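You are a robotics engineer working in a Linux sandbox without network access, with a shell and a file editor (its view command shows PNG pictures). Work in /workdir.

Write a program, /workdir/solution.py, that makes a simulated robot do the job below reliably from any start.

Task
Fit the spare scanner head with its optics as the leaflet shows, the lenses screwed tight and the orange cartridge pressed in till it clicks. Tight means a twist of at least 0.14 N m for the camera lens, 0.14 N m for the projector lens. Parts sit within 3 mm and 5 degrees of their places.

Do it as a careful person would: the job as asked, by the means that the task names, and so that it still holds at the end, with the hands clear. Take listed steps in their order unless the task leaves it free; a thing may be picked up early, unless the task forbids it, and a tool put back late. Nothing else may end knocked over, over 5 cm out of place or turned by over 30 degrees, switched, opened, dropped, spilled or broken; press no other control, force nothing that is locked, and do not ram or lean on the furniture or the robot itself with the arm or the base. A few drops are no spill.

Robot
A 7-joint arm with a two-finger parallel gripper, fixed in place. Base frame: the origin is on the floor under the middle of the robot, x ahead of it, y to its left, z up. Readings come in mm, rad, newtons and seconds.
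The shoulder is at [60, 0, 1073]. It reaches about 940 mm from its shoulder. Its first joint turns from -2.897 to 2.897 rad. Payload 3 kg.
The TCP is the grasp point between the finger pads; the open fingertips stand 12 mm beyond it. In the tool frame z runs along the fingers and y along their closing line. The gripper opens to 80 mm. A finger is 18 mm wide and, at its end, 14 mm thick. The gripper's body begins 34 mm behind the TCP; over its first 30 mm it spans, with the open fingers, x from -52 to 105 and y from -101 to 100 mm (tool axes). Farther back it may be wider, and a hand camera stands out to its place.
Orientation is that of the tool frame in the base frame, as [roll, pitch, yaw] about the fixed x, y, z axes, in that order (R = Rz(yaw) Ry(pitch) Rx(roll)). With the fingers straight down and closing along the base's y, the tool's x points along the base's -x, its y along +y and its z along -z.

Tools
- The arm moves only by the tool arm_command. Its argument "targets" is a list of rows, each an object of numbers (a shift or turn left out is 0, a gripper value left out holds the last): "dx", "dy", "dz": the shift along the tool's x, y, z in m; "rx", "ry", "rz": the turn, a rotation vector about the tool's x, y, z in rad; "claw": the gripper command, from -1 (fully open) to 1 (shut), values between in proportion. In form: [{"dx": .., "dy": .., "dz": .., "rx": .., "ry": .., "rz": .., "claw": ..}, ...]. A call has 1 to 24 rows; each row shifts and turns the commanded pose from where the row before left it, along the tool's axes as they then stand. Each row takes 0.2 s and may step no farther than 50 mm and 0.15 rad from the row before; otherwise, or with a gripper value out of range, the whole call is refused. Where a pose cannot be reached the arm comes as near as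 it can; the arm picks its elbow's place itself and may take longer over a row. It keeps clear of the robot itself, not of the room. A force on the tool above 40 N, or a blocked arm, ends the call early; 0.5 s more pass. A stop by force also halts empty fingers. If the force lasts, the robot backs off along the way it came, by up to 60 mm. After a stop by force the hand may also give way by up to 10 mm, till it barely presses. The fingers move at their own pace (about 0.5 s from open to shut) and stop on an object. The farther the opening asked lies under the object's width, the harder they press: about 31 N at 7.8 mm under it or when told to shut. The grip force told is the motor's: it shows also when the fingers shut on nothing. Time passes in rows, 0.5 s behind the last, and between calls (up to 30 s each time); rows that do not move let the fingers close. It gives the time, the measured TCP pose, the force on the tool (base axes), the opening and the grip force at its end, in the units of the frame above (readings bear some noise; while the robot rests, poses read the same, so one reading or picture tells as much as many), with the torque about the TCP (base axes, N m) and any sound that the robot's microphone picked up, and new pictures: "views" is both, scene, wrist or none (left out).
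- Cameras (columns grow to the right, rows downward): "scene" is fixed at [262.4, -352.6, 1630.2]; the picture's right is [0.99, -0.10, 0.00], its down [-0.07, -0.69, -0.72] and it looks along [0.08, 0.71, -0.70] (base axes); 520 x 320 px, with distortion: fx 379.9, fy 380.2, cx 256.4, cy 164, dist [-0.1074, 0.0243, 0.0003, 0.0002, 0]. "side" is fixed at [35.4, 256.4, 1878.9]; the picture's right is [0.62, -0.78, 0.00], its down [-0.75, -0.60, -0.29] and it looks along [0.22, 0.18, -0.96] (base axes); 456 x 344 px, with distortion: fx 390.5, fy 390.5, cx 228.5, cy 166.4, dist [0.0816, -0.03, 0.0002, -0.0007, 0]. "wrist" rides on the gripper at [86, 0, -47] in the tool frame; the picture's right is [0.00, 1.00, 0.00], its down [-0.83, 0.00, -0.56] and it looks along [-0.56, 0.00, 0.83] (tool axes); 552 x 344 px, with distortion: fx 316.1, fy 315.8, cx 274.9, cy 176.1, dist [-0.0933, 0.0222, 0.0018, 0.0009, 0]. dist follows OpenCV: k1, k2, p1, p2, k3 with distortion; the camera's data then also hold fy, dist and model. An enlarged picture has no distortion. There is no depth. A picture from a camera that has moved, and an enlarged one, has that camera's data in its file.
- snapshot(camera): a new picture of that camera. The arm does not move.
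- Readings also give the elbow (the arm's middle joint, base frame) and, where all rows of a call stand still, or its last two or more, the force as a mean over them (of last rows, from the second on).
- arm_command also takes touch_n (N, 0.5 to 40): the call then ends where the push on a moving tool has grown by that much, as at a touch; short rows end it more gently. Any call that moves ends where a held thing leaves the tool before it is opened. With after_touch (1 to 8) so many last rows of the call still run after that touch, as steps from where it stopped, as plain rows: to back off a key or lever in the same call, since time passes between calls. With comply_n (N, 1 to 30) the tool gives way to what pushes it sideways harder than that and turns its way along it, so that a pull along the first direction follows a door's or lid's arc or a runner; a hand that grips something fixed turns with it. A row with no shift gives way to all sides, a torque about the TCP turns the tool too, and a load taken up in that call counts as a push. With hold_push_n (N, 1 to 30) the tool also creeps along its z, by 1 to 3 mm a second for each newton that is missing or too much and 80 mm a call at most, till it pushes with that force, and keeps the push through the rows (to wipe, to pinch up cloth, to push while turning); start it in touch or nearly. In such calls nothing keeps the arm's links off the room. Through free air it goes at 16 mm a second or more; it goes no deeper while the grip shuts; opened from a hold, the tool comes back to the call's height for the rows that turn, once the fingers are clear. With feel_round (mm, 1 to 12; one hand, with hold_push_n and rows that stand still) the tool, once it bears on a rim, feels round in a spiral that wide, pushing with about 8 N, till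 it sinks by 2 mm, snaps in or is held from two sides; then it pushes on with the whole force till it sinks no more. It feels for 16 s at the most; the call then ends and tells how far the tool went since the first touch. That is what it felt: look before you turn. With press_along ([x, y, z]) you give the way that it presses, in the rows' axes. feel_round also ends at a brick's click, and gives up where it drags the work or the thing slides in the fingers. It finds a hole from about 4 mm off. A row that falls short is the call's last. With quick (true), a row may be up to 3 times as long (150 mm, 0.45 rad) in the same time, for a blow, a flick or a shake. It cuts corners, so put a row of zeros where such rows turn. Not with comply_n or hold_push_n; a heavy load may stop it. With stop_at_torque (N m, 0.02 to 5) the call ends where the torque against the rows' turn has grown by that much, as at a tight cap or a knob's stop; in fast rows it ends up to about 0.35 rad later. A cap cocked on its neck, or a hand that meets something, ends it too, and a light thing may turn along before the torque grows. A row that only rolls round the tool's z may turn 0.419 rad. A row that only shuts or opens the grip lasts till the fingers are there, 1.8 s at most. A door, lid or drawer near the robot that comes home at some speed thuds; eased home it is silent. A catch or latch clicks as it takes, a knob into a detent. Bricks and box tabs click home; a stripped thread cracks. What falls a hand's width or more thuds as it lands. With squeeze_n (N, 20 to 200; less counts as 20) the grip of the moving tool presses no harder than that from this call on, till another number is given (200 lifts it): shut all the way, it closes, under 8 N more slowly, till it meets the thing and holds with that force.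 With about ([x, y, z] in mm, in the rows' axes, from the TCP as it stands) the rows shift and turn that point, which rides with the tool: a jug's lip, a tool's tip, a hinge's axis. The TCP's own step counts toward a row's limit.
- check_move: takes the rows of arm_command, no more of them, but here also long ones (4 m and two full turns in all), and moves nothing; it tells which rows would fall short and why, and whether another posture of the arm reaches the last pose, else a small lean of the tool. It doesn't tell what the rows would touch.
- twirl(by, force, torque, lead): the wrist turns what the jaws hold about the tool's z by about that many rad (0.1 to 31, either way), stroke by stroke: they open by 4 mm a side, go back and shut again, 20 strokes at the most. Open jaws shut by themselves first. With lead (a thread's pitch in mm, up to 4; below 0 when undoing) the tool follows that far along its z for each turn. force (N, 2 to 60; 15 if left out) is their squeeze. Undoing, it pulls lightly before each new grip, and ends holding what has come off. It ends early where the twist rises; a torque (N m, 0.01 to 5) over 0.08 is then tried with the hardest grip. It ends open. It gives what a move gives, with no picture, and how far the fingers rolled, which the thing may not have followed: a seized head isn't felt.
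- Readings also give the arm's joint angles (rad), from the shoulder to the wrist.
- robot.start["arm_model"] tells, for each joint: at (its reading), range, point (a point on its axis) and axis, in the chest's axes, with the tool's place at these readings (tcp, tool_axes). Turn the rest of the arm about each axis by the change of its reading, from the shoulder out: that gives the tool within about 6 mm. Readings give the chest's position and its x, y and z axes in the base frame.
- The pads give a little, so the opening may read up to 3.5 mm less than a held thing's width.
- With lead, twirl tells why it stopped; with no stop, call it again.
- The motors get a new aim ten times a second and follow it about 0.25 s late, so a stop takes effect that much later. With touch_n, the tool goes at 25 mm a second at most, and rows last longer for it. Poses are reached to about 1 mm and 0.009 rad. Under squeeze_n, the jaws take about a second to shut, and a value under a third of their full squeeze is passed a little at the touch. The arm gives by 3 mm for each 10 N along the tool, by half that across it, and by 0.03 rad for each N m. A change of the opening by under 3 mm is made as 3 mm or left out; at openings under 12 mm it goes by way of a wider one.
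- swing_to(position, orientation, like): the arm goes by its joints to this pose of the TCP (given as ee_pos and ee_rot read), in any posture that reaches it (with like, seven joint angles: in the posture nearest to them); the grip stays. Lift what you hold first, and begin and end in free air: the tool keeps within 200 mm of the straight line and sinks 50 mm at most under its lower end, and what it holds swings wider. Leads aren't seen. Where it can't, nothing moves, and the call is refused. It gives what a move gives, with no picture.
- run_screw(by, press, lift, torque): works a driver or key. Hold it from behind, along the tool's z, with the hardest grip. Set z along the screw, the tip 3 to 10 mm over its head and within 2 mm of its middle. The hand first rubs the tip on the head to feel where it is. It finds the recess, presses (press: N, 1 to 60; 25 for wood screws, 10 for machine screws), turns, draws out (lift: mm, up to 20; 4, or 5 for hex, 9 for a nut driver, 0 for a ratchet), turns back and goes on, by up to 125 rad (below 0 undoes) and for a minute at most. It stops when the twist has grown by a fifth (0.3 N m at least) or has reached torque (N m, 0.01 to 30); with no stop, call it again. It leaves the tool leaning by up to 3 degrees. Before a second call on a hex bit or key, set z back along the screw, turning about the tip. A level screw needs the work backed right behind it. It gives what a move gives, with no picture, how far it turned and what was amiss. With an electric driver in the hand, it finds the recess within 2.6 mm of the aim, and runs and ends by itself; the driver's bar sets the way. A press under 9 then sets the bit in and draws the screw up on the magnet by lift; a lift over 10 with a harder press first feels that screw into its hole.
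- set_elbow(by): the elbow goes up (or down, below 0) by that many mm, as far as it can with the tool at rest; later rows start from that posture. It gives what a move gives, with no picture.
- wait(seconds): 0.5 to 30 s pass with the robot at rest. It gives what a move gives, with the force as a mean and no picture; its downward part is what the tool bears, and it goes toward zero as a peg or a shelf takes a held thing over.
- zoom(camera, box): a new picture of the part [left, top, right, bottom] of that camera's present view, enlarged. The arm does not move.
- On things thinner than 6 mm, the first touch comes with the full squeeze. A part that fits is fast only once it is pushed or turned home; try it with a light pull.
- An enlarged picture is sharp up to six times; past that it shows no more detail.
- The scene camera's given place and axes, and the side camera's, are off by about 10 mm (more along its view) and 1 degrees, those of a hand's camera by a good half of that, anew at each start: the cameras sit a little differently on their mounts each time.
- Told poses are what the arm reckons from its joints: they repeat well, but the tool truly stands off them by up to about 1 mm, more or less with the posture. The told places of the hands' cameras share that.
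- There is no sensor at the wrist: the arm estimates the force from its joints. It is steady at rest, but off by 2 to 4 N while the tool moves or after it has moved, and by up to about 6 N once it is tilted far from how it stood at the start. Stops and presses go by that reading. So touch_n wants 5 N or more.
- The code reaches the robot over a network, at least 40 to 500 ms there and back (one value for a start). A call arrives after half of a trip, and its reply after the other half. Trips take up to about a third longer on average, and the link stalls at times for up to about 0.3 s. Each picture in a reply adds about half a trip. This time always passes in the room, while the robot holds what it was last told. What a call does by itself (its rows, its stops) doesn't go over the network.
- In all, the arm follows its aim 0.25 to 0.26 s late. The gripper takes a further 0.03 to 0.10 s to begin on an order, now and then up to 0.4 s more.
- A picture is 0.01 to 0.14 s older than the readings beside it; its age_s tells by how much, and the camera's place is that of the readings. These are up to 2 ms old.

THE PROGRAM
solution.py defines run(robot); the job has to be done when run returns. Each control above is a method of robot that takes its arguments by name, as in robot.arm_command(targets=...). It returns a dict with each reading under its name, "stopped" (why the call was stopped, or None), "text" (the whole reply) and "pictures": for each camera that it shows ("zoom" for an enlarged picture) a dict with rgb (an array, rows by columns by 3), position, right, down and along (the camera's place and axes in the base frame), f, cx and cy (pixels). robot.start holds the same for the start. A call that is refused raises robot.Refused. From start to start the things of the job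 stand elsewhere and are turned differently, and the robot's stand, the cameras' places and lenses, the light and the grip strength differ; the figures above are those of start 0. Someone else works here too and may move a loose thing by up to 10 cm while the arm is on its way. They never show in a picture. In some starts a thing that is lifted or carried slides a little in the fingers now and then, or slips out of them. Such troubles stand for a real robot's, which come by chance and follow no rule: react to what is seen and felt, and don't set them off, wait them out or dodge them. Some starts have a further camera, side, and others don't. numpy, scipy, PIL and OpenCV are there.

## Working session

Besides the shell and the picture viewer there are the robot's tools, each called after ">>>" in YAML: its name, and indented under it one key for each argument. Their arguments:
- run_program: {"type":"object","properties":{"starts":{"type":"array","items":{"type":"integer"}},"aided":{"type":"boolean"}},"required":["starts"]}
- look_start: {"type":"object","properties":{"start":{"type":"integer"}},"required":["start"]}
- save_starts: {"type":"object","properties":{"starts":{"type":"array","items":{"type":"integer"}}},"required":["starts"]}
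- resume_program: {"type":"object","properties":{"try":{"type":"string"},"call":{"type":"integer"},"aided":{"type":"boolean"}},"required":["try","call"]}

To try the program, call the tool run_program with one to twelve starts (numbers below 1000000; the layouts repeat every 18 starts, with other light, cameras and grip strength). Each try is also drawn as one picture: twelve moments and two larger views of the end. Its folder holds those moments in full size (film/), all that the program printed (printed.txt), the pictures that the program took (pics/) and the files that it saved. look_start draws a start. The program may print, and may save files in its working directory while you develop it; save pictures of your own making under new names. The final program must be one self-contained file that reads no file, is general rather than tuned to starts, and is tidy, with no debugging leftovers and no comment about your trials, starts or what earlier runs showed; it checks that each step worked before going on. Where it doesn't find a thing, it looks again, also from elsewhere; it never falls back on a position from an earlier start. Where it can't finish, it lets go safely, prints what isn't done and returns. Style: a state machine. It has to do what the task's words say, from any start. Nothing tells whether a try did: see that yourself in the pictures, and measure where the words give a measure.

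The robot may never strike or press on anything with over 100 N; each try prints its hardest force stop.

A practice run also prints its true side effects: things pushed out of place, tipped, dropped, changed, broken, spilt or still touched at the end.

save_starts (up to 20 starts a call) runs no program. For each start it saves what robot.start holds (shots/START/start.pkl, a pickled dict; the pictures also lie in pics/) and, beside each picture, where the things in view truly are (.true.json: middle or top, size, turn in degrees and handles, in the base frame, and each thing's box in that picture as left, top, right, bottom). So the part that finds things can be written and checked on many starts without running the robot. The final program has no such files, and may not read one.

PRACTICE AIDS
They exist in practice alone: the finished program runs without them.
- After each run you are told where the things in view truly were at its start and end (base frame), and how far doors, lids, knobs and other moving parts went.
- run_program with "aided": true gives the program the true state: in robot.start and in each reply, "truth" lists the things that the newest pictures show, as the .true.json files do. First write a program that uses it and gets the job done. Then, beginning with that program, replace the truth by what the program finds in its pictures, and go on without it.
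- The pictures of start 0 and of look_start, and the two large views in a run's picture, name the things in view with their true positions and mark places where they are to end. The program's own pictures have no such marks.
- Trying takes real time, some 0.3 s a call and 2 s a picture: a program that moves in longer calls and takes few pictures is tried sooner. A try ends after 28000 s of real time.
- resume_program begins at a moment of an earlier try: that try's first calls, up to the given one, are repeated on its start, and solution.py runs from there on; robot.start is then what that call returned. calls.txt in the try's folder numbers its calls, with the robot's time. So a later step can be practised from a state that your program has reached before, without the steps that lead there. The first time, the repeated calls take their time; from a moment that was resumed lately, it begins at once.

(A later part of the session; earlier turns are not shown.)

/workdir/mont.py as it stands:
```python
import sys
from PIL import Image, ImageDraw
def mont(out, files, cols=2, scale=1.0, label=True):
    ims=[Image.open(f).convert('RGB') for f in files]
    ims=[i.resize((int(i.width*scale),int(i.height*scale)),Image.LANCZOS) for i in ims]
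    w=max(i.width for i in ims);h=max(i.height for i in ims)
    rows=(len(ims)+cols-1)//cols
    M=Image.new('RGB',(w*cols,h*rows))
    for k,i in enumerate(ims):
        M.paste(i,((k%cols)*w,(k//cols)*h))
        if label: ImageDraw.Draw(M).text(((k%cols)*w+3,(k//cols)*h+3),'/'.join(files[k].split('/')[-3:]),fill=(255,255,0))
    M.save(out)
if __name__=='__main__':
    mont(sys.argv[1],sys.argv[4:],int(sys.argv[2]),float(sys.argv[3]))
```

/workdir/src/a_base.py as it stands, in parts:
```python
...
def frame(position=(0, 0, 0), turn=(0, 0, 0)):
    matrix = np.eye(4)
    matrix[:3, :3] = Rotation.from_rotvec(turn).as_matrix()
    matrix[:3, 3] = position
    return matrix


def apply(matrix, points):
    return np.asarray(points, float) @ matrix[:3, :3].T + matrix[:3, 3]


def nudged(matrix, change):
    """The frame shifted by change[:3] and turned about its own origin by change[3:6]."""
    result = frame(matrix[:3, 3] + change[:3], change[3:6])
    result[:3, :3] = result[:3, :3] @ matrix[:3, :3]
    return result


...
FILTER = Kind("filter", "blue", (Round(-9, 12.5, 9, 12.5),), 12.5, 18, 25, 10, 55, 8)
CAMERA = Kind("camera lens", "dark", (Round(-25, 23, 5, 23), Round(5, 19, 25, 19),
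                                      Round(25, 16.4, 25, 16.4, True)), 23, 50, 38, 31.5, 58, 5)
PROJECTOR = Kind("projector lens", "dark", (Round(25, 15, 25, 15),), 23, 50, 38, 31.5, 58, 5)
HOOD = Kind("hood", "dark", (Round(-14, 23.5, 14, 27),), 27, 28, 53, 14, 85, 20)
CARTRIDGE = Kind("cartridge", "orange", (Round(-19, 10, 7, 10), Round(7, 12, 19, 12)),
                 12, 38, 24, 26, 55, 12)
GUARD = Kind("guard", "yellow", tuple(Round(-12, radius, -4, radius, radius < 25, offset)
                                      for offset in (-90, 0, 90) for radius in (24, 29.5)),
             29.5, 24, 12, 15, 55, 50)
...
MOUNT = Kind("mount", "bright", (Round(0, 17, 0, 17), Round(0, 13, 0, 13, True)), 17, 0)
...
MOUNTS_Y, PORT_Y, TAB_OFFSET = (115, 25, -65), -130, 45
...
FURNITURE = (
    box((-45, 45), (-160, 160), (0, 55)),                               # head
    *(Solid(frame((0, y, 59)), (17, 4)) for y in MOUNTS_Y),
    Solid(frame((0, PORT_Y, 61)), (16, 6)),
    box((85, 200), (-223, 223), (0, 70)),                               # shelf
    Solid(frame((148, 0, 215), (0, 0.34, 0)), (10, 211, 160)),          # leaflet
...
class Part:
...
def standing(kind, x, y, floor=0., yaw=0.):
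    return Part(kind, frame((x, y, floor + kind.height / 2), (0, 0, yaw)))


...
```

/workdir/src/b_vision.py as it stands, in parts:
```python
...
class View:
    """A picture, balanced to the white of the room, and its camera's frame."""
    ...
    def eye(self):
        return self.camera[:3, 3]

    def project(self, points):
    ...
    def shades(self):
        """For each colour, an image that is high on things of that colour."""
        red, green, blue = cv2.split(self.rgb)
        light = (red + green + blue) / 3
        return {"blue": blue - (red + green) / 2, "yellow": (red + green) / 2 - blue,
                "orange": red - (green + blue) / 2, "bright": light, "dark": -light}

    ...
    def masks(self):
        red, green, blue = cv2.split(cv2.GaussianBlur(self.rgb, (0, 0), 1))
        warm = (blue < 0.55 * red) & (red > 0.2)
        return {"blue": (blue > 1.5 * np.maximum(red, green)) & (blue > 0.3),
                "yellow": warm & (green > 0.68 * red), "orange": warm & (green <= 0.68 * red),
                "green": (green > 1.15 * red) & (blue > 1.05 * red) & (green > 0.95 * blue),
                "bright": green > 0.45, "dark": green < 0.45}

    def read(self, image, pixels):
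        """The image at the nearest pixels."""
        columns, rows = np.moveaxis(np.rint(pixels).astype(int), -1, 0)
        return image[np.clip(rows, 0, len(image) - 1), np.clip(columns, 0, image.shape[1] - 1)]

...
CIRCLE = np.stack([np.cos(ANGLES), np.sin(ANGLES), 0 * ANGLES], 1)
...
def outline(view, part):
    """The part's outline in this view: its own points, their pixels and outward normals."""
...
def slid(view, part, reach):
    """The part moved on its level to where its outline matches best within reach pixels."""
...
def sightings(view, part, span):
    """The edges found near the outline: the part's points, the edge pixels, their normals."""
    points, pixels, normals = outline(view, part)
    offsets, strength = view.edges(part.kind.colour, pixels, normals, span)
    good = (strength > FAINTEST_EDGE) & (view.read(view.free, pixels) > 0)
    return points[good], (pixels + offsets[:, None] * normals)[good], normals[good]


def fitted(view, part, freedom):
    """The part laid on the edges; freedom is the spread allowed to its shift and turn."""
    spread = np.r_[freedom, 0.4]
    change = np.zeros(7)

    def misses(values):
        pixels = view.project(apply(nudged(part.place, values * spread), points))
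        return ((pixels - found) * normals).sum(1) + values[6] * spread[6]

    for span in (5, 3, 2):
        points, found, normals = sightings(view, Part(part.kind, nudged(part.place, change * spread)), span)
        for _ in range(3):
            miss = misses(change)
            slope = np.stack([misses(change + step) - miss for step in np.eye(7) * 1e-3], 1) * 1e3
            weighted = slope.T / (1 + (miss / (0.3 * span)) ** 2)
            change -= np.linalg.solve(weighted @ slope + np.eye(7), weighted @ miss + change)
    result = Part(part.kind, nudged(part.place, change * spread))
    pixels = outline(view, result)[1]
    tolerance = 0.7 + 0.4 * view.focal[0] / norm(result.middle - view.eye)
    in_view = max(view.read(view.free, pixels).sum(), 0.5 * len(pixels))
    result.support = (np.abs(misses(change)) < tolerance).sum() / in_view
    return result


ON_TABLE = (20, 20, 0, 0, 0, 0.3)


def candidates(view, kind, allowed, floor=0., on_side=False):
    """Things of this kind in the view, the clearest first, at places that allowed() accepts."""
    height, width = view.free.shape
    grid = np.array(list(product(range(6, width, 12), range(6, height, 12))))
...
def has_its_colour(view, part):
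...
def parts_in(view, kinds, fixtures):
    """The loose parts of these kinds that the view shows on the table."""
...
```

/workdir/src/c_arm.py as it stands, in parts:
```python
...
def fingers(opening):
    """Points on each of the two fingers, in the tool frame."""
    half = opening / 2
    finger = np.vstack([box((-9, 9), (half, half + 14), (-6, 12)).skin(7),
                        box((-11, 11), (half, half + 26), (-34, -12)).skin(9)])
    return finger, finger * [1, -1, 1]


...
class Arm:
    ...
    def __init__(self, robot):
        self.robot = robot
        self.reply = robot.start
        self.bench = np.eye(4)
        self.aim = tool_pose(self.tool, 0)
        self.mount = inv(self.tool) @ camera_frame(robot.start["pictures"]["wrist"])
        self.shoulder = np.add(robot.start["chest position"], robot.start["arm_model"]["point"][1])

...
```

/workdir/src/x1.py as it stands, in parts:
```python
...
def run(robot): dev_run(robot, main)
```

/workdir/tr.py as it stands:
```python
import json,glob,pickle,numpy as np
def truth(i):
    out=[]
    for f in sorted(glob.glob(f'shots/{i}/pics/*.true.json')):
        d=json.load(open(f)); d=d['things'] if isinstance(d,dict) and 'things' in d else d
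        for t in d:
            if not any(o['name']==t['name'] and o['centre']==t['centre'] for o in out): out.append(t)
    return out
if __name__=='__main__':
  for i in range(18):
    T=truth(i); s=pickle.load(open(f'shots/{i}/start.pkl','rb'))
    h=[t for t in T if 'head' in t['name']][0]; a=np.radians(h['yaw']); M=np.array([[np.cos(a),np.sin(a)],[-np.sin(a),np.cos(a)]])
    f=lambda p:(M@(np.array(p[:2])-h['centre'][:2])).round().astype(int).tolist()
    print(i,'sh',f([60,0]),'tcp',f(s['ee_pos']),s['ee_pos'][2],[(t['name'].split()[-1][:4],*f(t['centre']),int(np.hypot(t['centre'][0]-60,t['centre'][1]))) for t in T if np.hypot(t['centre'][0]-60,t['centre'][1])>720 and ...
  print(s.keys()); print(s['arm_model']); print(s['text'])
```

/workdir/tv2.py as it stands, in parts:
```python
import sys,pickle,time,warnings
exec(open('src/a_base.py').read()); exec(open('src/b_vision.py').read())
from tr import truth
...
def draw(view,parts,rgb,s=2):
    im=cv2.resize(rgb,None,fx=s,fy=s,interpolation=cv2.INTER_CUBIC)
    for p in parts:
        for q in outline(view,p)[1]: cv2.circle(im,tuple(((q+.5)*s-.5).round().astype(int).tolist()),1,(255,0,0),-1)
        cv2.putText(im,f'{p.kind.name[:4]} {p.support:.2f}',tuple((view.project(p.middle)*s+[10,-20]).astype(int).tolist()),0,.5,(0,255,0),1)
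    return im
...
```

```bash
cd /workdir; cat runs/*start6/printed.txt | cut -c1-900; for s in 14 16 3; do grep -v "^  #\|^{" runs/*start$s/printed.txt | cut -c1-250; done
```

```text
  #1 t2 n6 [-109.5 381.4 260.2 | -0.771 -0.000 0.002] F[0.2, 0.9, 3.0] Tz0.02 w79.9 q7 1.42   
  #2 t4 n8 [-89.8 24.3 230.0 | 0.005 0.002 -0.007] F[-1.0, 1.7, 2.0] Tz0.01 w79.9 q7 0.04   
  #3 t5 n1 [-90.3 24.4 229.7 | -0.000 0.002 -0.004] F[-0.1, 0.7, 1.6] Tz0.05 w79.9 q7 0.05 {'views': 'wrist'}  
[(array([15.92, 18.61, 62.  ]), np.float64(1.0)), (array([ 17.77, -69.6 ,  62.  ]), np.float64(1.0)), (array([ 14.1 , 106.97,  62.  ]), np.float64(1.0))]
[15.94 18.69 62.  ] 1.5915846370869728
  #4 t7 n3 [-29.9 24.7 180.3 | -0.003 -0.001 0.002] F[0.5, 1.9, 2.8] Tz0.0 w79.9 q7 0.07   
  #5 t8 n1 [-30.5 24.7 179.9 | -0.003 -0.003 0.002] F[0.1, 1.6, 2.7] Tz0.02 w79.9 q7 0.07 {'views': 'wrist'}  
  #6 t10 n7 [-19.8 59.6 150.2 | 0.903 -0.003 0.002] F[-2.0, 1.3, 0.7] Tz-0.01 w79.9 q7 -0.71   
  #7 t11 n1 [-19.9 59.2 150.3 | 0.901 -0.004 0.002] F[-1.7, 1.7, 0.7] Tz-0.02 w79.9 q7 -0.71 {'views': 'wrist'}  
  #8 t14 n13 [-19.8 -8.9 149.7 | -0.905 0.002 0.003] F[1.3, 1.9, 1.1] Tz0.11 w79.9 q7 0.85   
  #9 t15 n1 [-20.0 -9.5 150.2 | -0.901 0.002 0.002] F[0.0, 2.7, 0.6] Tz0.16 w79.9 q7 0.84 {'views': 'wrist'}  
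  #10 t17 n8 [-25.1 24.7 140.5 | 0.002 0.395 -0.002] F[-0.8, 0.4, 1.9] Tz-0.03 w79.9 q7 0.04   
  #11 t18 n1 [-25.1 24.9 139.7 | -0.002 0.396 -0.002] F[-0.9, 0.9, 1.7] Tz-0.04 w79.9 q7 0.05 {'views': 'wrist'}  
  #12 t20 n5 [-50.3 25.1 149.9 | 0.002 -0.249 0.006] F[-1.4, 1.0, 2.0] Tz0.07 w79.9 q7 0.11   
  #13 t20 n1 [-50.2 25.3 150.1 | 0.002 -0.249 0.006] F[-1.0, 2.2, 3.6] Tz0.13 w79.9 q7 0.11 {'views': 'wrist'}  
  #14 t22 n2 [-10.1 25.1 111.8 | 0.001 0.005 0.000] F[-1.3, 1.2, 0.3] Tz0.1 w79.9 q7 0.08   
  #15 t22 n1 [-10.0 25.4 112.1 | 0.001 0.003 0.000] F[-1.4, 1.6, 1.7] Tz0.09 w79.9 q7 0.08 {'views': 'wrist'}  
  #16 t24 n3 [-20.0 -0.4 140.0 | -0.001 -0.000 0.295] F[-1.3, 2.6, 0.7] Tz-0.14 w79.9 q7 0.27   
  #17 t24 n1 [-20.1 -0.5 140.3 | -0.001 -0.000 0.295] F[-1.8, 2.6, 2.2] Tz-0.09 w79.9 q7 0.27 {'views': 'wrist'}  
  #18 t26 n5 [-19.5 50.2 140.2 | 0.002 -0.002 -0.297] F[0.2, 0.3, 2.0] Tz0.16 w79.9 q7 -0.13   
  #19 t27 n1 [-19.5 49.8 140.2 | 0.002 -0.002 -0.297] F[0.2, 0.8, 1.9] Tz0.18 w79.9 q7 -0.13 {'views': 'wrist'}  
mount [ 85.7    3.33 -50.87] [ 1.8  -1.76 10.63] bench [590.14 470.48 739.57] 44.97292172025699
  #20 t29 n4 [-105.6 0.5 269.2 | -0.005 0.147 -0.000] F[0.1, 1.3, 0.4] Tz0.12 w79.9 q7 0.01   
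  #21 t30 n1 [-105.4 0.3 269.4 | -0.003 0.148 0.002] F[0.1, 1.6, -0.4] Tz0.06 w79.9 q7 0.01 {'views': 'wrist'}  
    projector lens [ 91.01 303.88  25.  ] 1.0 projector lens [ 0.75  0.78 -0.43]
    hood [-143.36 -225.51   14.  ] 0.98 lens hood [ 0.1  -0.38 -0.43]
    filter [-74.25 225.34   9.  ] 0.98 blue filter [ 0.35  0.42 -0.43]
    cartridge [  30.74 -263.68   11.  ] 0.97 drying cartridge [ 1.25 -0.33 -0.43]
    guard [-109.44  -12.92   12.  ] 0.9 yellow lens guard [ 0.85 -0.01 -0.43]
    hood [ 123.61 -264.9    14.  ] 0.86 lens hood [ 0.81 -0.56 -0.43]
  #22 t34 n7 [-104.5 299.1 269.4 | -0.004 0.150 0.006] F[-0.7, 1.9, 2.1] Tz0.15 w79.9 q7 0.50   
  #23 t35 n1 [-104.7 299.5 269.6 | -0.002 0.150 0.003] F[-0.6, 0.9, 1.7] Tz0.12 w79.9 q7 0.50 {'views': 'wrist'}  
    filter [-126.47  315.99    9.  ] 1.0 blue filter [ 0.33 -0.36 -0.43]
    camera lens [-64.3  383.36  25.  ] 1.0 camera lens [ 0.71 -0.76 -0.43]
    projector lens [ 90.22 303.6   25.  ] 1.0 projector lens [ 0.39  0.03 -0.43]
    camera lens [-112.45  479.39   25.  ] 0.97 camera lens [ 0.77 -0.85 -0.43]
    filter [-74.69 224.63   9.  ] 0.94 blue filter [ 0.54 -0.4  -0.43]
    filter [-157.65  415.22    9.  ] 0.88 blue filter [ 0.14 -0.2  -0.43]
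  #24 t40 n14 [-104.5 -300.1 269.0 | 0.004 0.150 -0.005] F[0.9, 2.5, 1.8] Tz0.12 w79.9 q7 -0.44   
  #25 t41 n1 [-104.3 -299.9 269.3 | 0.004 0.150 -0.002] F[-0.3, 2.6, 1.6] Tz0.12 w79.9 q7 -0.43 {'views': 'wrist'}  
    hood [ -47.41 -348.13   14.  ] 1.0 lens hood [ 0.65 -0.31 -0.43]
    cartridge [  30.11 -263.08   11.  ] 1.0 drying cartridge [ 0.38 -0.35 -0.43]
    hood [-143.25 -226.21   14.  ] 0.97 lens hood [ 0.68 -0.8  -0.43]
    hood [ 122.58 -264.96   14.  ] 0.79 lens hood [ 0.13 -1.33 -0.43]
{'stopped': None, 'text': 'every row is in reach', 'every row is in reach': '', 'truth': [{'name': 'blue filter', 'centre': [378.0, 577.0, 749.0], 'size': [25.0, 25.0, 18.0], 'yaw': -114.0, 'tilt': 0, 'foot_top_z': [740.0, 758.0]}, {'name': 'lens hood', 'centre': [864.0, 371.0, 754.0], 'size': [54.0, 54.0, 28.0], 'yaw': -24.0, 'tilt': 0, 'foot_top_z': [740.0, 768.0]}, {'name': 'blue filter', 'centre': [277.0, 605.0, 749.0], 'size': [25.0, 25.0, 18.0], 'yaw': -143.0, 'tilt': 0, 'foot_top_z': [740.0, 758.0]}, {'name': 'lens hood', 'centre': [648.0, 210.0, 754.0], 'size': [54.0, 54.0, 28.0], 'yaw': -1.0, 'tilt': 0, 'foot_top_z': [740.0, 768.0]}, {'name': 'blue filter', 'centre': [185.0, 653.0, 749.0], 'size': [25.0, 25.0, 18.0], 'yaw': 177.0, 'tilt': 0, 'foot_top_z': [740.0, 758.0]}, {'name': 'lens hood', 'centre': [802.0, 191.0, 754.0], 'size': [54.0, 54.0, 28.0], 'yaw': 61.0, 'tilt': 0, '
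{'stopped': None, 'text': 'would fall short: row 1, 2, 3 (row 1: the arm is stretched; short by 113.0 mm and 0.017 rad; no clear posture reaches the last pose from here)', 'would fall short': 'row 1, 2, 3 (row 1: the arm is stretched; short by 113.0 mm and 0.017 rad; no clear posture reaches the last pose from here)', 'truth': [{'name': 'blue filter', 'centre': [378.0, 577.0, 749.0], 'size': [25.0, 25.0, 18.0], 'yaw': -114.0, 'tilt': 0, 'foot_top_z': [740.0, 758.0]}, {'name': 'lens hood', 'centre': [864.0, 371.0, 754.0], 'size': [54.0, 54.0, 28.0], 'yaw': -24.0, 'tilt': 0, 'foot_top_z': [740.0, 768.0]}, {'name': 'blue filter', 'centre': [277.0, 605.0, 749.0], 'size': [25.0, 25.0, 18.0], 'yaw': -143.0, 'tilt': 0, 'foot_top_z': [740.0, 758.0]}, {'name': 'lens hood', 'centre': [648.0, 210.0, 754.0], 'size': [54.0, 54.0, 28.0], 'yaw': -1.0, 'tilt': 0, 'foot_top_z': [740.0, 768.0]}, {'name': 
{'stopped': None, 'text': 'every row is in reach', 'every row is in reach': '', 'truth': [{'name': 'blue filter', 'centre': [378.0, 577.0, 749.0], 'size': [25.0, 25.0, 18.0], 'yaw': -114.0, 'tilt': 0, 'foot_top_z': [740.0, 758.0]}, {'name': 'lens hood', 'centre': [864.0, 371.0, 754.0], 'size': [54.0, 54.0, 28.0], 'yaw': -24.0, 'tilt': 0, 'foot_top_z': [740.0, 768.0]}, {'name': 'blue filter', 'centre': [277.0, 605.0, 749.0], 'size': [25.0, 25.0, 18.0], 'yaw': -143.0, 'tilt': 0, 'foot_top_z': [740.0, 758.0]}, {'name': 'lens hood', 'centre': [648.0, 210.0, 754.0], 'size': [54.0, 54.0, 28.0], 'yaw': -1.0, 'tilt': 0, 'foot_top_z': [740.0, 768.0]}, {'name': 'blue filter', 'centre': [185.0, 653.0, 749.0], 'size': [25.0, 25.0, 18.0], 'yaw': 177.0, 'tilt': 0, 'foot_top_z': [740.0, 758.0]}, {'name': 'lens hood', 'centre': [802.0, 191.0, 754.0], 'size': [54.0, 54.0, 28.0], 'yaw': 61.0, 'tilt': 0, '
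{'stopped': None, 'text': 'every row is in reach', 'every row is in reach': '', 'truth': [{'name': 'blue filter', 'centre': [378.0, 577.0, 749.0], 'size': [25.0, 25.0, 18.0], 'yaw': -114.0, 'tilt': 0, 'foot_top_z': [740.0, 758.0]}, {'name': 'lens hood', 'centre': [864.0, 371.0, 754.0], 'size': [54.0, 54.0, 28.0], 'yaw': -24.0, 'tilt': 0, 'foot_top_z': [740.0, 768.0]}, {'name': 'blue filter', 'centre': [277.0, 605.0, 749.0], 'size': [25.0, 25.0, 18.0], 'yaw': -143.0, 'tilt': 0, 'foot_top_z': [740.0, 758.0]}, {'name': 'lens hood', 'centre': [648.0, 210.0, 754.0], 'size': [54.0, 54.0, 28.0], 'yaw': -1.0, 'tilt': 0, 'foot_top_z': [740.0, 768.0]}, {'name': 'blue filter', 'centre': [185.0, 653.0, 749.0], 'size': [25.0, 25.0, 18.0], 'yaw': 177.0, 'tilt': 0, 'foot_top_z': [740.0, 758.0]}, {'name': 'lens hood', 'centre': [802.0, 191.0, 754.0], 'size': [54.0, 54.0, 28.0], 'yaw': 61.0, 'tilt': 0, '
real 31 cpu 7 06:26:48
[(array([  6.94, 118.24,  62.  ]), np.float64(1.0))]
Traceback (most recent call last):
  File "solution.py", line 658, in dev_run
    main(proxy)
    ~~~~^^^^^^^
  File "solution.py", line 675, in main
    mid, h = row_of_three(rings); print(mid, h)
    ^^^^^^
TypeError: cannot unpack non-iterable NoneType object
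real 3 cpu 1 06:26:47
[(array([-0.89, 16.03, 62.  ]), np.float64(1.0)), (array([ -0.53, 104.75,  62.  ]), np.float64(1.0)), (array([ -1.09, -72.37,  62.  ]), np.float64(1.0))]
[-0.81 16.19 62.  ] -1.573975429043535
mount [ 91.24   1.91 -51.3 ] [  5.98   1.07 -10.45] bench [ 364.09 -413.42  740.25] -44.94631176969785
    filter [-179.65  -11.24    9.  ] 1.0 blue filter [-0.   -0.46  0.25]
    filter [-69.86 254.07   9.  ] 1.0 blue filter [0.13 0.75 0.25]
    filter [-111.51  172.96    9.  ] 1.0 blue filter [0.35 0.77 0.25]
    hood [  20.7  -241.37   14.  ] 1.0 lens hood [0.22 0.11 0.25]
    hood [-115.64 -200.29   14.  ] 1.0 lens hood [ 0.75 -0.49  0.25]
    hood [ 129.69 -391.61   14.  ] 1.0 lens hood [ 0.23 -1.21  0.25]
    projector lens [105.22 339.56  25.  ] 0.95 projector lens [0.45 0.57 0.25]
    guard [-110.33   -1.2    12.  ] 0.92 yellow lens guard [ 0.16 -0.33  0.25]
    camera lens [ -1.06 255.04  25.  ] 0.87 camera lens [-0.49  0.83  0.25]
    cartridge [ 103.01 -246.62   11.  ] 0.67 drying cartridge [-0.23 -0.75  0.25]
    projector lens [105.47 338.58  25.  ] 1.0 projector lens [-0.07 -0.3   0.25]
    filter [-110.99  171.97    9.  ] 0.92 blue filter [ 0.02 -0.3   0.25]
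    camera lens [ -0.62 254.73  25.  ] 0.91 camera lens [-0.4   0.31  0.25]
    camera lens [ -4.86 443.34  25.  ] 0.9 camera lens [-0.16 -0.21  0.25]
    filter [-69.21 253.17   9.  ] 0.83 blue filter [-0.05 -0.35  0.25]
    hood [  19.93 -241.99   14.  ] 1.0 lens hood [-0.75  0.23  0.25]
    hood [ 128.47 -391.48   14.  ] 1.0 lens hood [-0.54 -0.26  0.25]
    cartridge [ 103.03 -246.41   11.  ] 0.94 drying cartridge [-0.07 -0.61  0.25]
    hood [-116.48 -200.99   14.  ] 0.78 lens hood [-0.34 -0.4   0.25]
real 32 cpu 7 06:26:48
[(array([-2.38, 35.94, 62.  ]), np.float64(1.0)), (array([ -2.78, 123.28,  62.  ]), np.float64(1.0)), (array([ -2.05, -51.72,  62.  ]), np.float64(1.0)), (array([-95.23, 224.2 ,  62.  ]), np.float64(0.7777777777777778))]
[-2.42 35.78 62.  ] -1.5666113801883101
mount [ 87.41   1.56 -54.68] [-2.16  8.09  2.69] bench [549.61 -35.16 739.76] -0.2216411360195729
    filter [  2.19 331.17   9.  ] 1.0 blue filter [ 0.09 -1.   -0.24]
    filter [127.25 270.88   9.  ] 1.0 blue filter [-0.09 -1.77 -0.24]
    projector lens [-90.42 230.34  25.  ] 1.0 projector lens [ 0.09 -0.47 -0.24]
    hood [  17.52 -265.78   14.  ] 1.0 lens hood [-0.89 -1.01 -0.24]
    hood [-105.03 -213.68   14.  ] 1.0 lens hood [-1.24 -0.43 -0.24]
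    cartridge [  97.68 -286.84   11.  ] 1.0 drying cartridge [-0.82 -2.37 -0.24]
    guard [-124.07   13.16   12.  ] 0.88 yellow lens guard [-0.4  -0.52 -0.24]
    filter [-35.9  436.21   9.  ] 1.0 blue filter [-0.6  -0.81 -0.24]
    camera lens [-162.75  359.4    25.  ] 1.0 camera lens [-0.74 -0.13 -0.24]
    camera lens [-107.6   453.48   25.  ] 1.0 camera lens [-0.23 -1.27 -0.24]
    projector lens [-91.38 229.88  25.  ] 1.0 projector lens [-0.87 -0.93 -0.24]
    filter [  1.38 331.11   9.  ] 0.98 blue filter [-0.73 -1.06 -0.24]
    filter [126.86 270.81   9.  ] 0.96 blue filter [-0.47 -1.84 -0.24]
    hood [ -77.67 -340.06   14.  ] 1.0 lens hood [-0.37  0.08 -0.24]
    hood [  17.88 -265.08   14.  ] 1.0 lens hood [-0.53 -0.31 -0.24]
    cartridge [  98.07 -285.52   11.  ] 1.0 drying cartridge [-0.42 -1.06 -0.24]
    hood [-104.37 -213.4    14.  ] 0.86 lens hood [-0.58 -0.15 -0.24]
real 35 cpu 7 06:26:47
```

```bash
cd /workdir && cat > off.py <<'E'
import sys,pickle,time,glob
for f in ('a_base','b_vision','c_arm'): exec(open(f'/workdir/src/{f}.py').read())
np.set_printoptions(precision=2,suppress=True,linewidth=200)
def load(run): return pickle.load(open(glob.glob(f'/workdir/runs/{run}*/log.pkl')[0] if not run[-1].isdigit() or '_' not in run else f'/workdir/runs/{run}/log.pkl','rb'))
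def tool_of(e):
    r=e['reply']; return inv(e['bench'])@frame(r['ee_pos'],Rotation.from_euler('xyz',r['ee_rot']).as_rotvec())
def view_of(e):
    r=e['reply']; T=tool_of(e)
    cover=[apply(T,f*[1.15,1,1.1]) for f in fingers(r['width']-2)]
    return View(r['pictures']['wrist'],T@e['mount'],cover)
def draw(e,parts=(),s=2,free=False,label=True):
    view=view_of(e); rgb=e['reply']['pictures']['wrist']['rgb'].copy()
    if free: rgb[(view.free==0)&(cv2.dilate(view.free,np.ones((3,3)))>0)]=(0,255,255)
    im=cv2.resize(rgb,None,fx=s,fy=s,interpolation=cv2.INTER_CUBIC)
    for p in parts:
        for q in outline(view,p)[1]: cv2.circle(im,tuple(((q+.5)*s-.5).round().astype(int).tolist()),1,(255,0,0),-1)
        if label: cv2.putText(im,f'{p.kind.name[:4]} {p.support:.2f}',tuple((view.project(p.middle)*s+[10,-20]).astype(int).tolist()),0,.5,(0,255,0),1)
    cv2.putText(im,f"{e['n']} {e['state']}",(4,14),0,.5,(255,255,0),1)
    return im
def sheet(ims,cols=2,scale=1,out='v/a.png'):
    ims=list(ims)
    while len(ims)%cols: ims.append(ims[0]*0)
    im=np.vstack([np.hstack(ims[k:k+cols]) for k in range(0,len(ims),cols)]); cv2.imwrite('/workdir/'+out,cv2.resize(im,None,fx=scale,fy=scale,interpolation=cv2.INTER_AREA)[...,::-1])
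KINDS={k.name:k for k in (FILTER,CAMERA,PROJECTOR,GUARD,HOOD,CARTRIDGE)}
E
python3 - <<'E'
from off import *
import off
e=load('013_start14')[0]; v=view_of(e)
off.has_its_colour=lambda *a:True
R=candidates(v,MOUNT,lambda p:(np.abs(p[:,:2])<(110,230)).all(1),62); print([(r.middle,r.support,v.read(v.shades['bright'],v.project(apply(r.place,CIRCLE*15))).mean()) for r in R])
L=load('013_start6'); 
sheet([draw(e,R,free=True),draw(L[-1],parts_in(view_of(L[-1]),list(KINDS.values()),FURNITURE),free=True),draw(L[6],[standing(MOUNT,0,y,62) for y in MOUNTS_Y]),draw(L[-2],parts_in(view_of(L[-2]),list(KINDS.values()),FURNITURE))],scale=.7)
E
```

```text
[(array([  6.94, 118.24,  62.  ]), np.float64(1.0), np.float32(0.7284742))]
```

View /workdir/v/a.png

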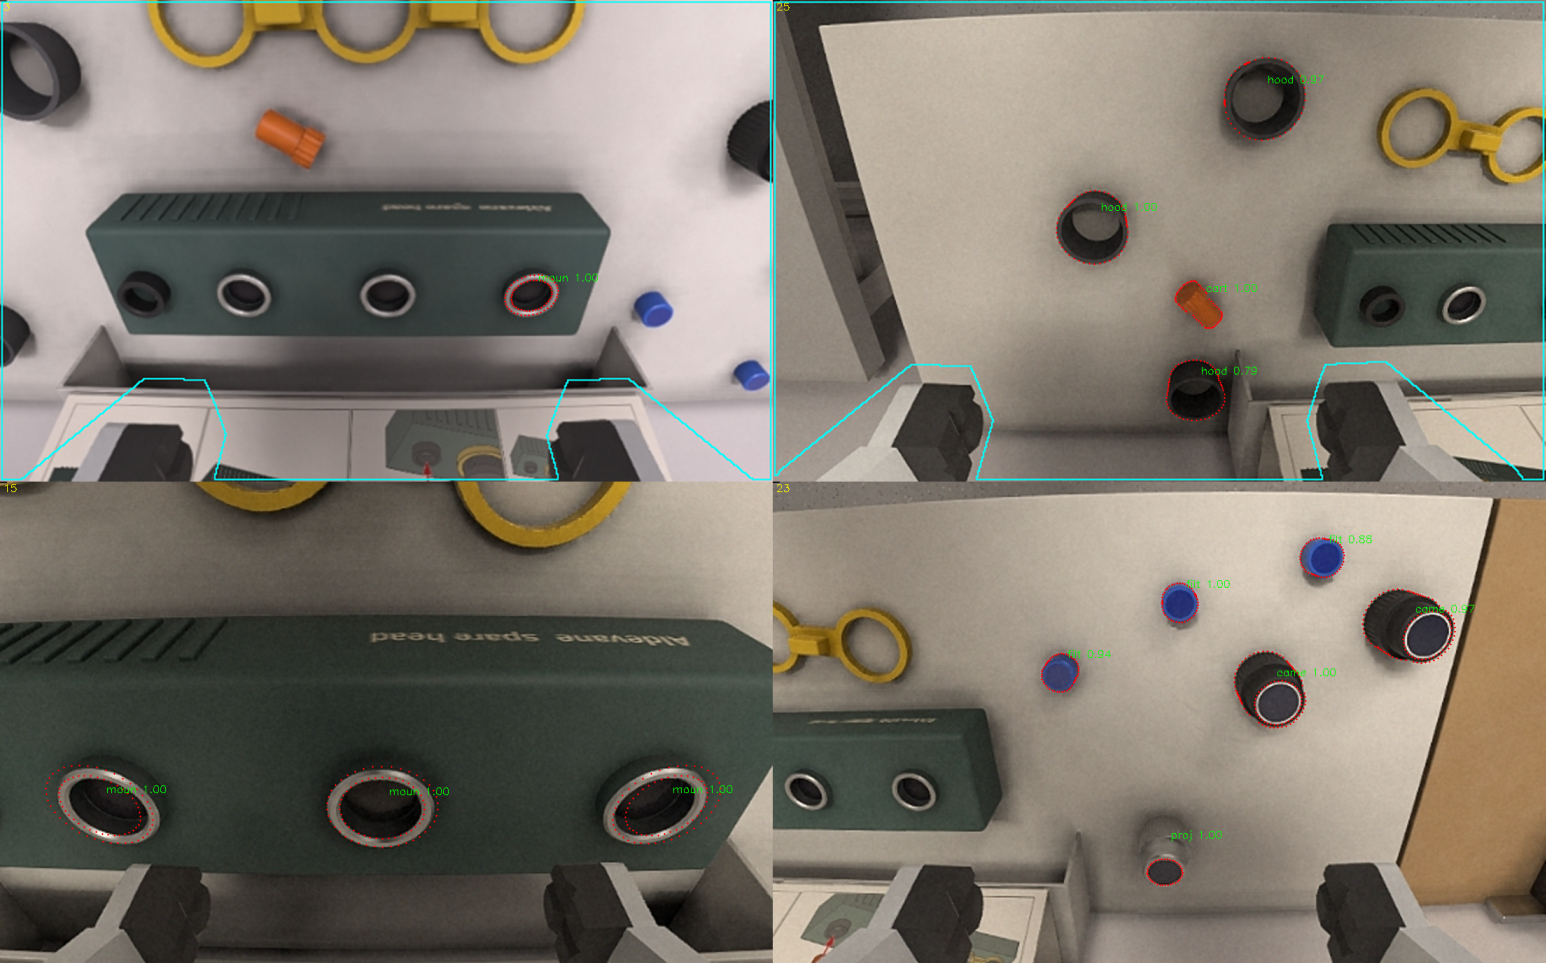

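```bash
cd /workdir && python3 - <<'E'
from off import *
e=load('013_start14')[0]; v=view_of(e)
for y in (118,28,-62):
    g=slid(v,standing(MOUNT,7,y,62),10); f=fitted(v,g,ON_TABLE); print(g.middle,g.support,f.middle,f.support,has_its_colour(v,f))
    print(v.read(v.shades['bright'],v.project(apply(f.place,CIRCLE*15))), v.read(v.masks['bright'],v.project(apply(f.place,CIRCLE*15))).mean())
E
```

```text
[  6.99 118.02  62.  ] 0.9798063401589998 [  6.94 118.24  62.  ] 1.0 True
[1.05 1.03 1.02 0.84 0.64 0.66 0.66 0.66 0.63 0.66 0.67 0.73 0.72 0.74 0.74 0.72 0.73 0.67 0.69 0.81 0.75 0.76 0.8  0.7  0.72 0.71 0.7  0.68 0.66 0.64 0.64 0.64 0.63 0.63 0.62 0.59 0.66 0.71 0.82
 1.01] 1.0
[ 7.   26.24 62.  ] 0.9780782075049756 [ 7.06 26.02 62.  ] 0.0125 True
[0.56 0.58 0.63 0.61 0.61 0.58 0.56 0.58 0.52 0.53 0.59 0.62 0.63 0.66 0.65 0.7  0.76 0.79 0.72 0.69 0.64 0.64 0.7  0.68 0.66 0.65 0.61 0.63 0.58 0.59 0.59 0.64 0.69 0.8  0.86 0.88 0.85 0.78 0.78
 0.67] 1.0
[  7.04 -66.59  62.  ] 0.9674076085335293 [  7.22 -66.83  62.  ] 0.9125 True
[0.61 0.62 0.61 0.65 0.65 0.64 0.63 0.64 0.62 0.64 0.66 0.68 0.72 0.78 0.72 0.8  0.82 0.82 0.94 0.78 0.72 0.72 0.72 0.71 0.71 0.71 0.73 0.73 0.65 0.65 0.58 0.59 0.63 0.75 0.84 0.81 1.   0.98 1.
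 0.79] 1.0
```

```bash
cd /workdir && python3 - <<'E'
p='src/b_vision.py'; s=open(p).read()
a=s.index('def fitted'); b=s.index('ON_TABLE =')
s=s[:a]+'''def fitted(view, part, freedom):
    """The part laid on the edges; freedom is the spread allowed to its shift and its turn."""
    spread = np.diag(np.array(freedom, float))
    if part.kind is not GUARD:
        spread[3:, 3:] -= np.outer(part.axis, part.axis) @ spread[3:, 3:]
    change = np.zeros(7)        # the seventh value swells the outline, as blur does

    def moved(values):
        return Part(part.kind, nudged(part.place, spread @ values[:6]))

    def misses(values):
        pixels = view.project(apply(moved(values).place, points))
        return ((pixels - found) * normals).sum(1) + 0.4 * values[6]

    for span in (5, 3, 2):
        points, found, normals = sightings(view, moved(change), span)
        for _ in range(3):
            miss = misses(change)
            slope = np.stack([misses(change + step) - miss for step in np.eye(7) * 1e-3], 1) * 1e3
            weighted = slope.T / (1 + (miss / (0.3 * span)) ** 2)
            change -= np.linalg.solve(weighted @ slope + np.eye(7), weighted @ miss + change)
    result = moved(change)
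    pixels = outline(view, result)[1]
    tolerance = 0.7 + 0.4 * view.focal[0] / norm(result.middle - view.eye)
    in_view = max(view.read(view.free, pixels).sum(), 0.5 * len(pixels))
    result.support = (np.abs(misses(change)) < tolerance).sum() / in_view
    return result


'''+s[b:]
open(p,'w').write(s)
E
python3 - <<'E'
from off import *
e=load('013_start14')[0]; v=view_of(e)
print([(r.middle,r.support) for r in candidates(v,MOUNT,lambda p:(np.abs(p[:,:2])<(110,230)).all(1),62)])
for s in (6,16,3):
  for e in load(f'013_start{s}')[-3:]:
    print([(p.kind.name[:4],round(float(p.support),2)) for p in parts_in(view_of(e),list(KINDS.values()),FURNITURE)])
E
python3 tv2.py $(seq 0 17) | grep -c lens; python3 tv2.py $(seq 0 17) | grep -c "guard"; python3 - <<'E'
import pickle
L=pickle.load(open('/workdir/runs/012_start1/log.pkl','rb')); print([e['tag'] for e in L])
E
python3 mont.py v/a.png 3 .8 runs/012_start1/pics/{257,265,275,279,290}_wrist.png $(ls runs/010_start1/pics/*wrist.png | awk 'NR%4==1' | head -10)
```

```text
[(array([  6.88, 118.22,  62.  ]), np.float64(1.0)), (array([ 7.01, 26.02, 62.  ]), np.float64(1.0)), (array([  7.16, -66.77,  62.  ]), np.float64(0.975))]
[('hood', 0.98), ('filt', 0.98), ('proj', 0.97), ('cart', 0.97), ('guar', 0.9), ('hood', 0.86)]
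[('filt', 1.0), ('came', 1.0), ('proj', 1.0), ('came', 0.98), ('filt', 0.94), ('filt', 0.85)]
[('hood', 1.0), ('cart', 1.0), ('hood', 0.97), ('hood', 0.79)]
[('filt', 1.0), ('filt', 1.0), ('hood', 1.0), ('hood', 1.0), ('hood', 1.0), ('filt', 0.98), ('proj', 0.95), ('guar', 0.92), ('came', 0.85), ('cart', 0.65)]
[('proj', 1.0), ('filt', 0.92), ('came', 0.92), ('came', 0.89), ('filt', 0.83)]
[('hood', 1.0), ('hood', 1.0), ('cart', 0.93), ('hood', 0.79)]
[('filt', 1.0), ('filt', 1.0), ('proj', 1.0), ('hood', 1.0), ('hood', 1.0), ('cart', 1.0), ('guar', 0.88)]
[('filt', 1.0), ('came', 1.0), ('proj', 1.0), ('filt', 0.98), ('came', 0.97), ('filt', 0.96)]
[('hood', 1.0), ('hood', 1.0), ('cart', 0.98), ('hood', 0.86)]
61
11
['pre', '', 'stand', '', 'hover', 'held', 'over', 'done']
```

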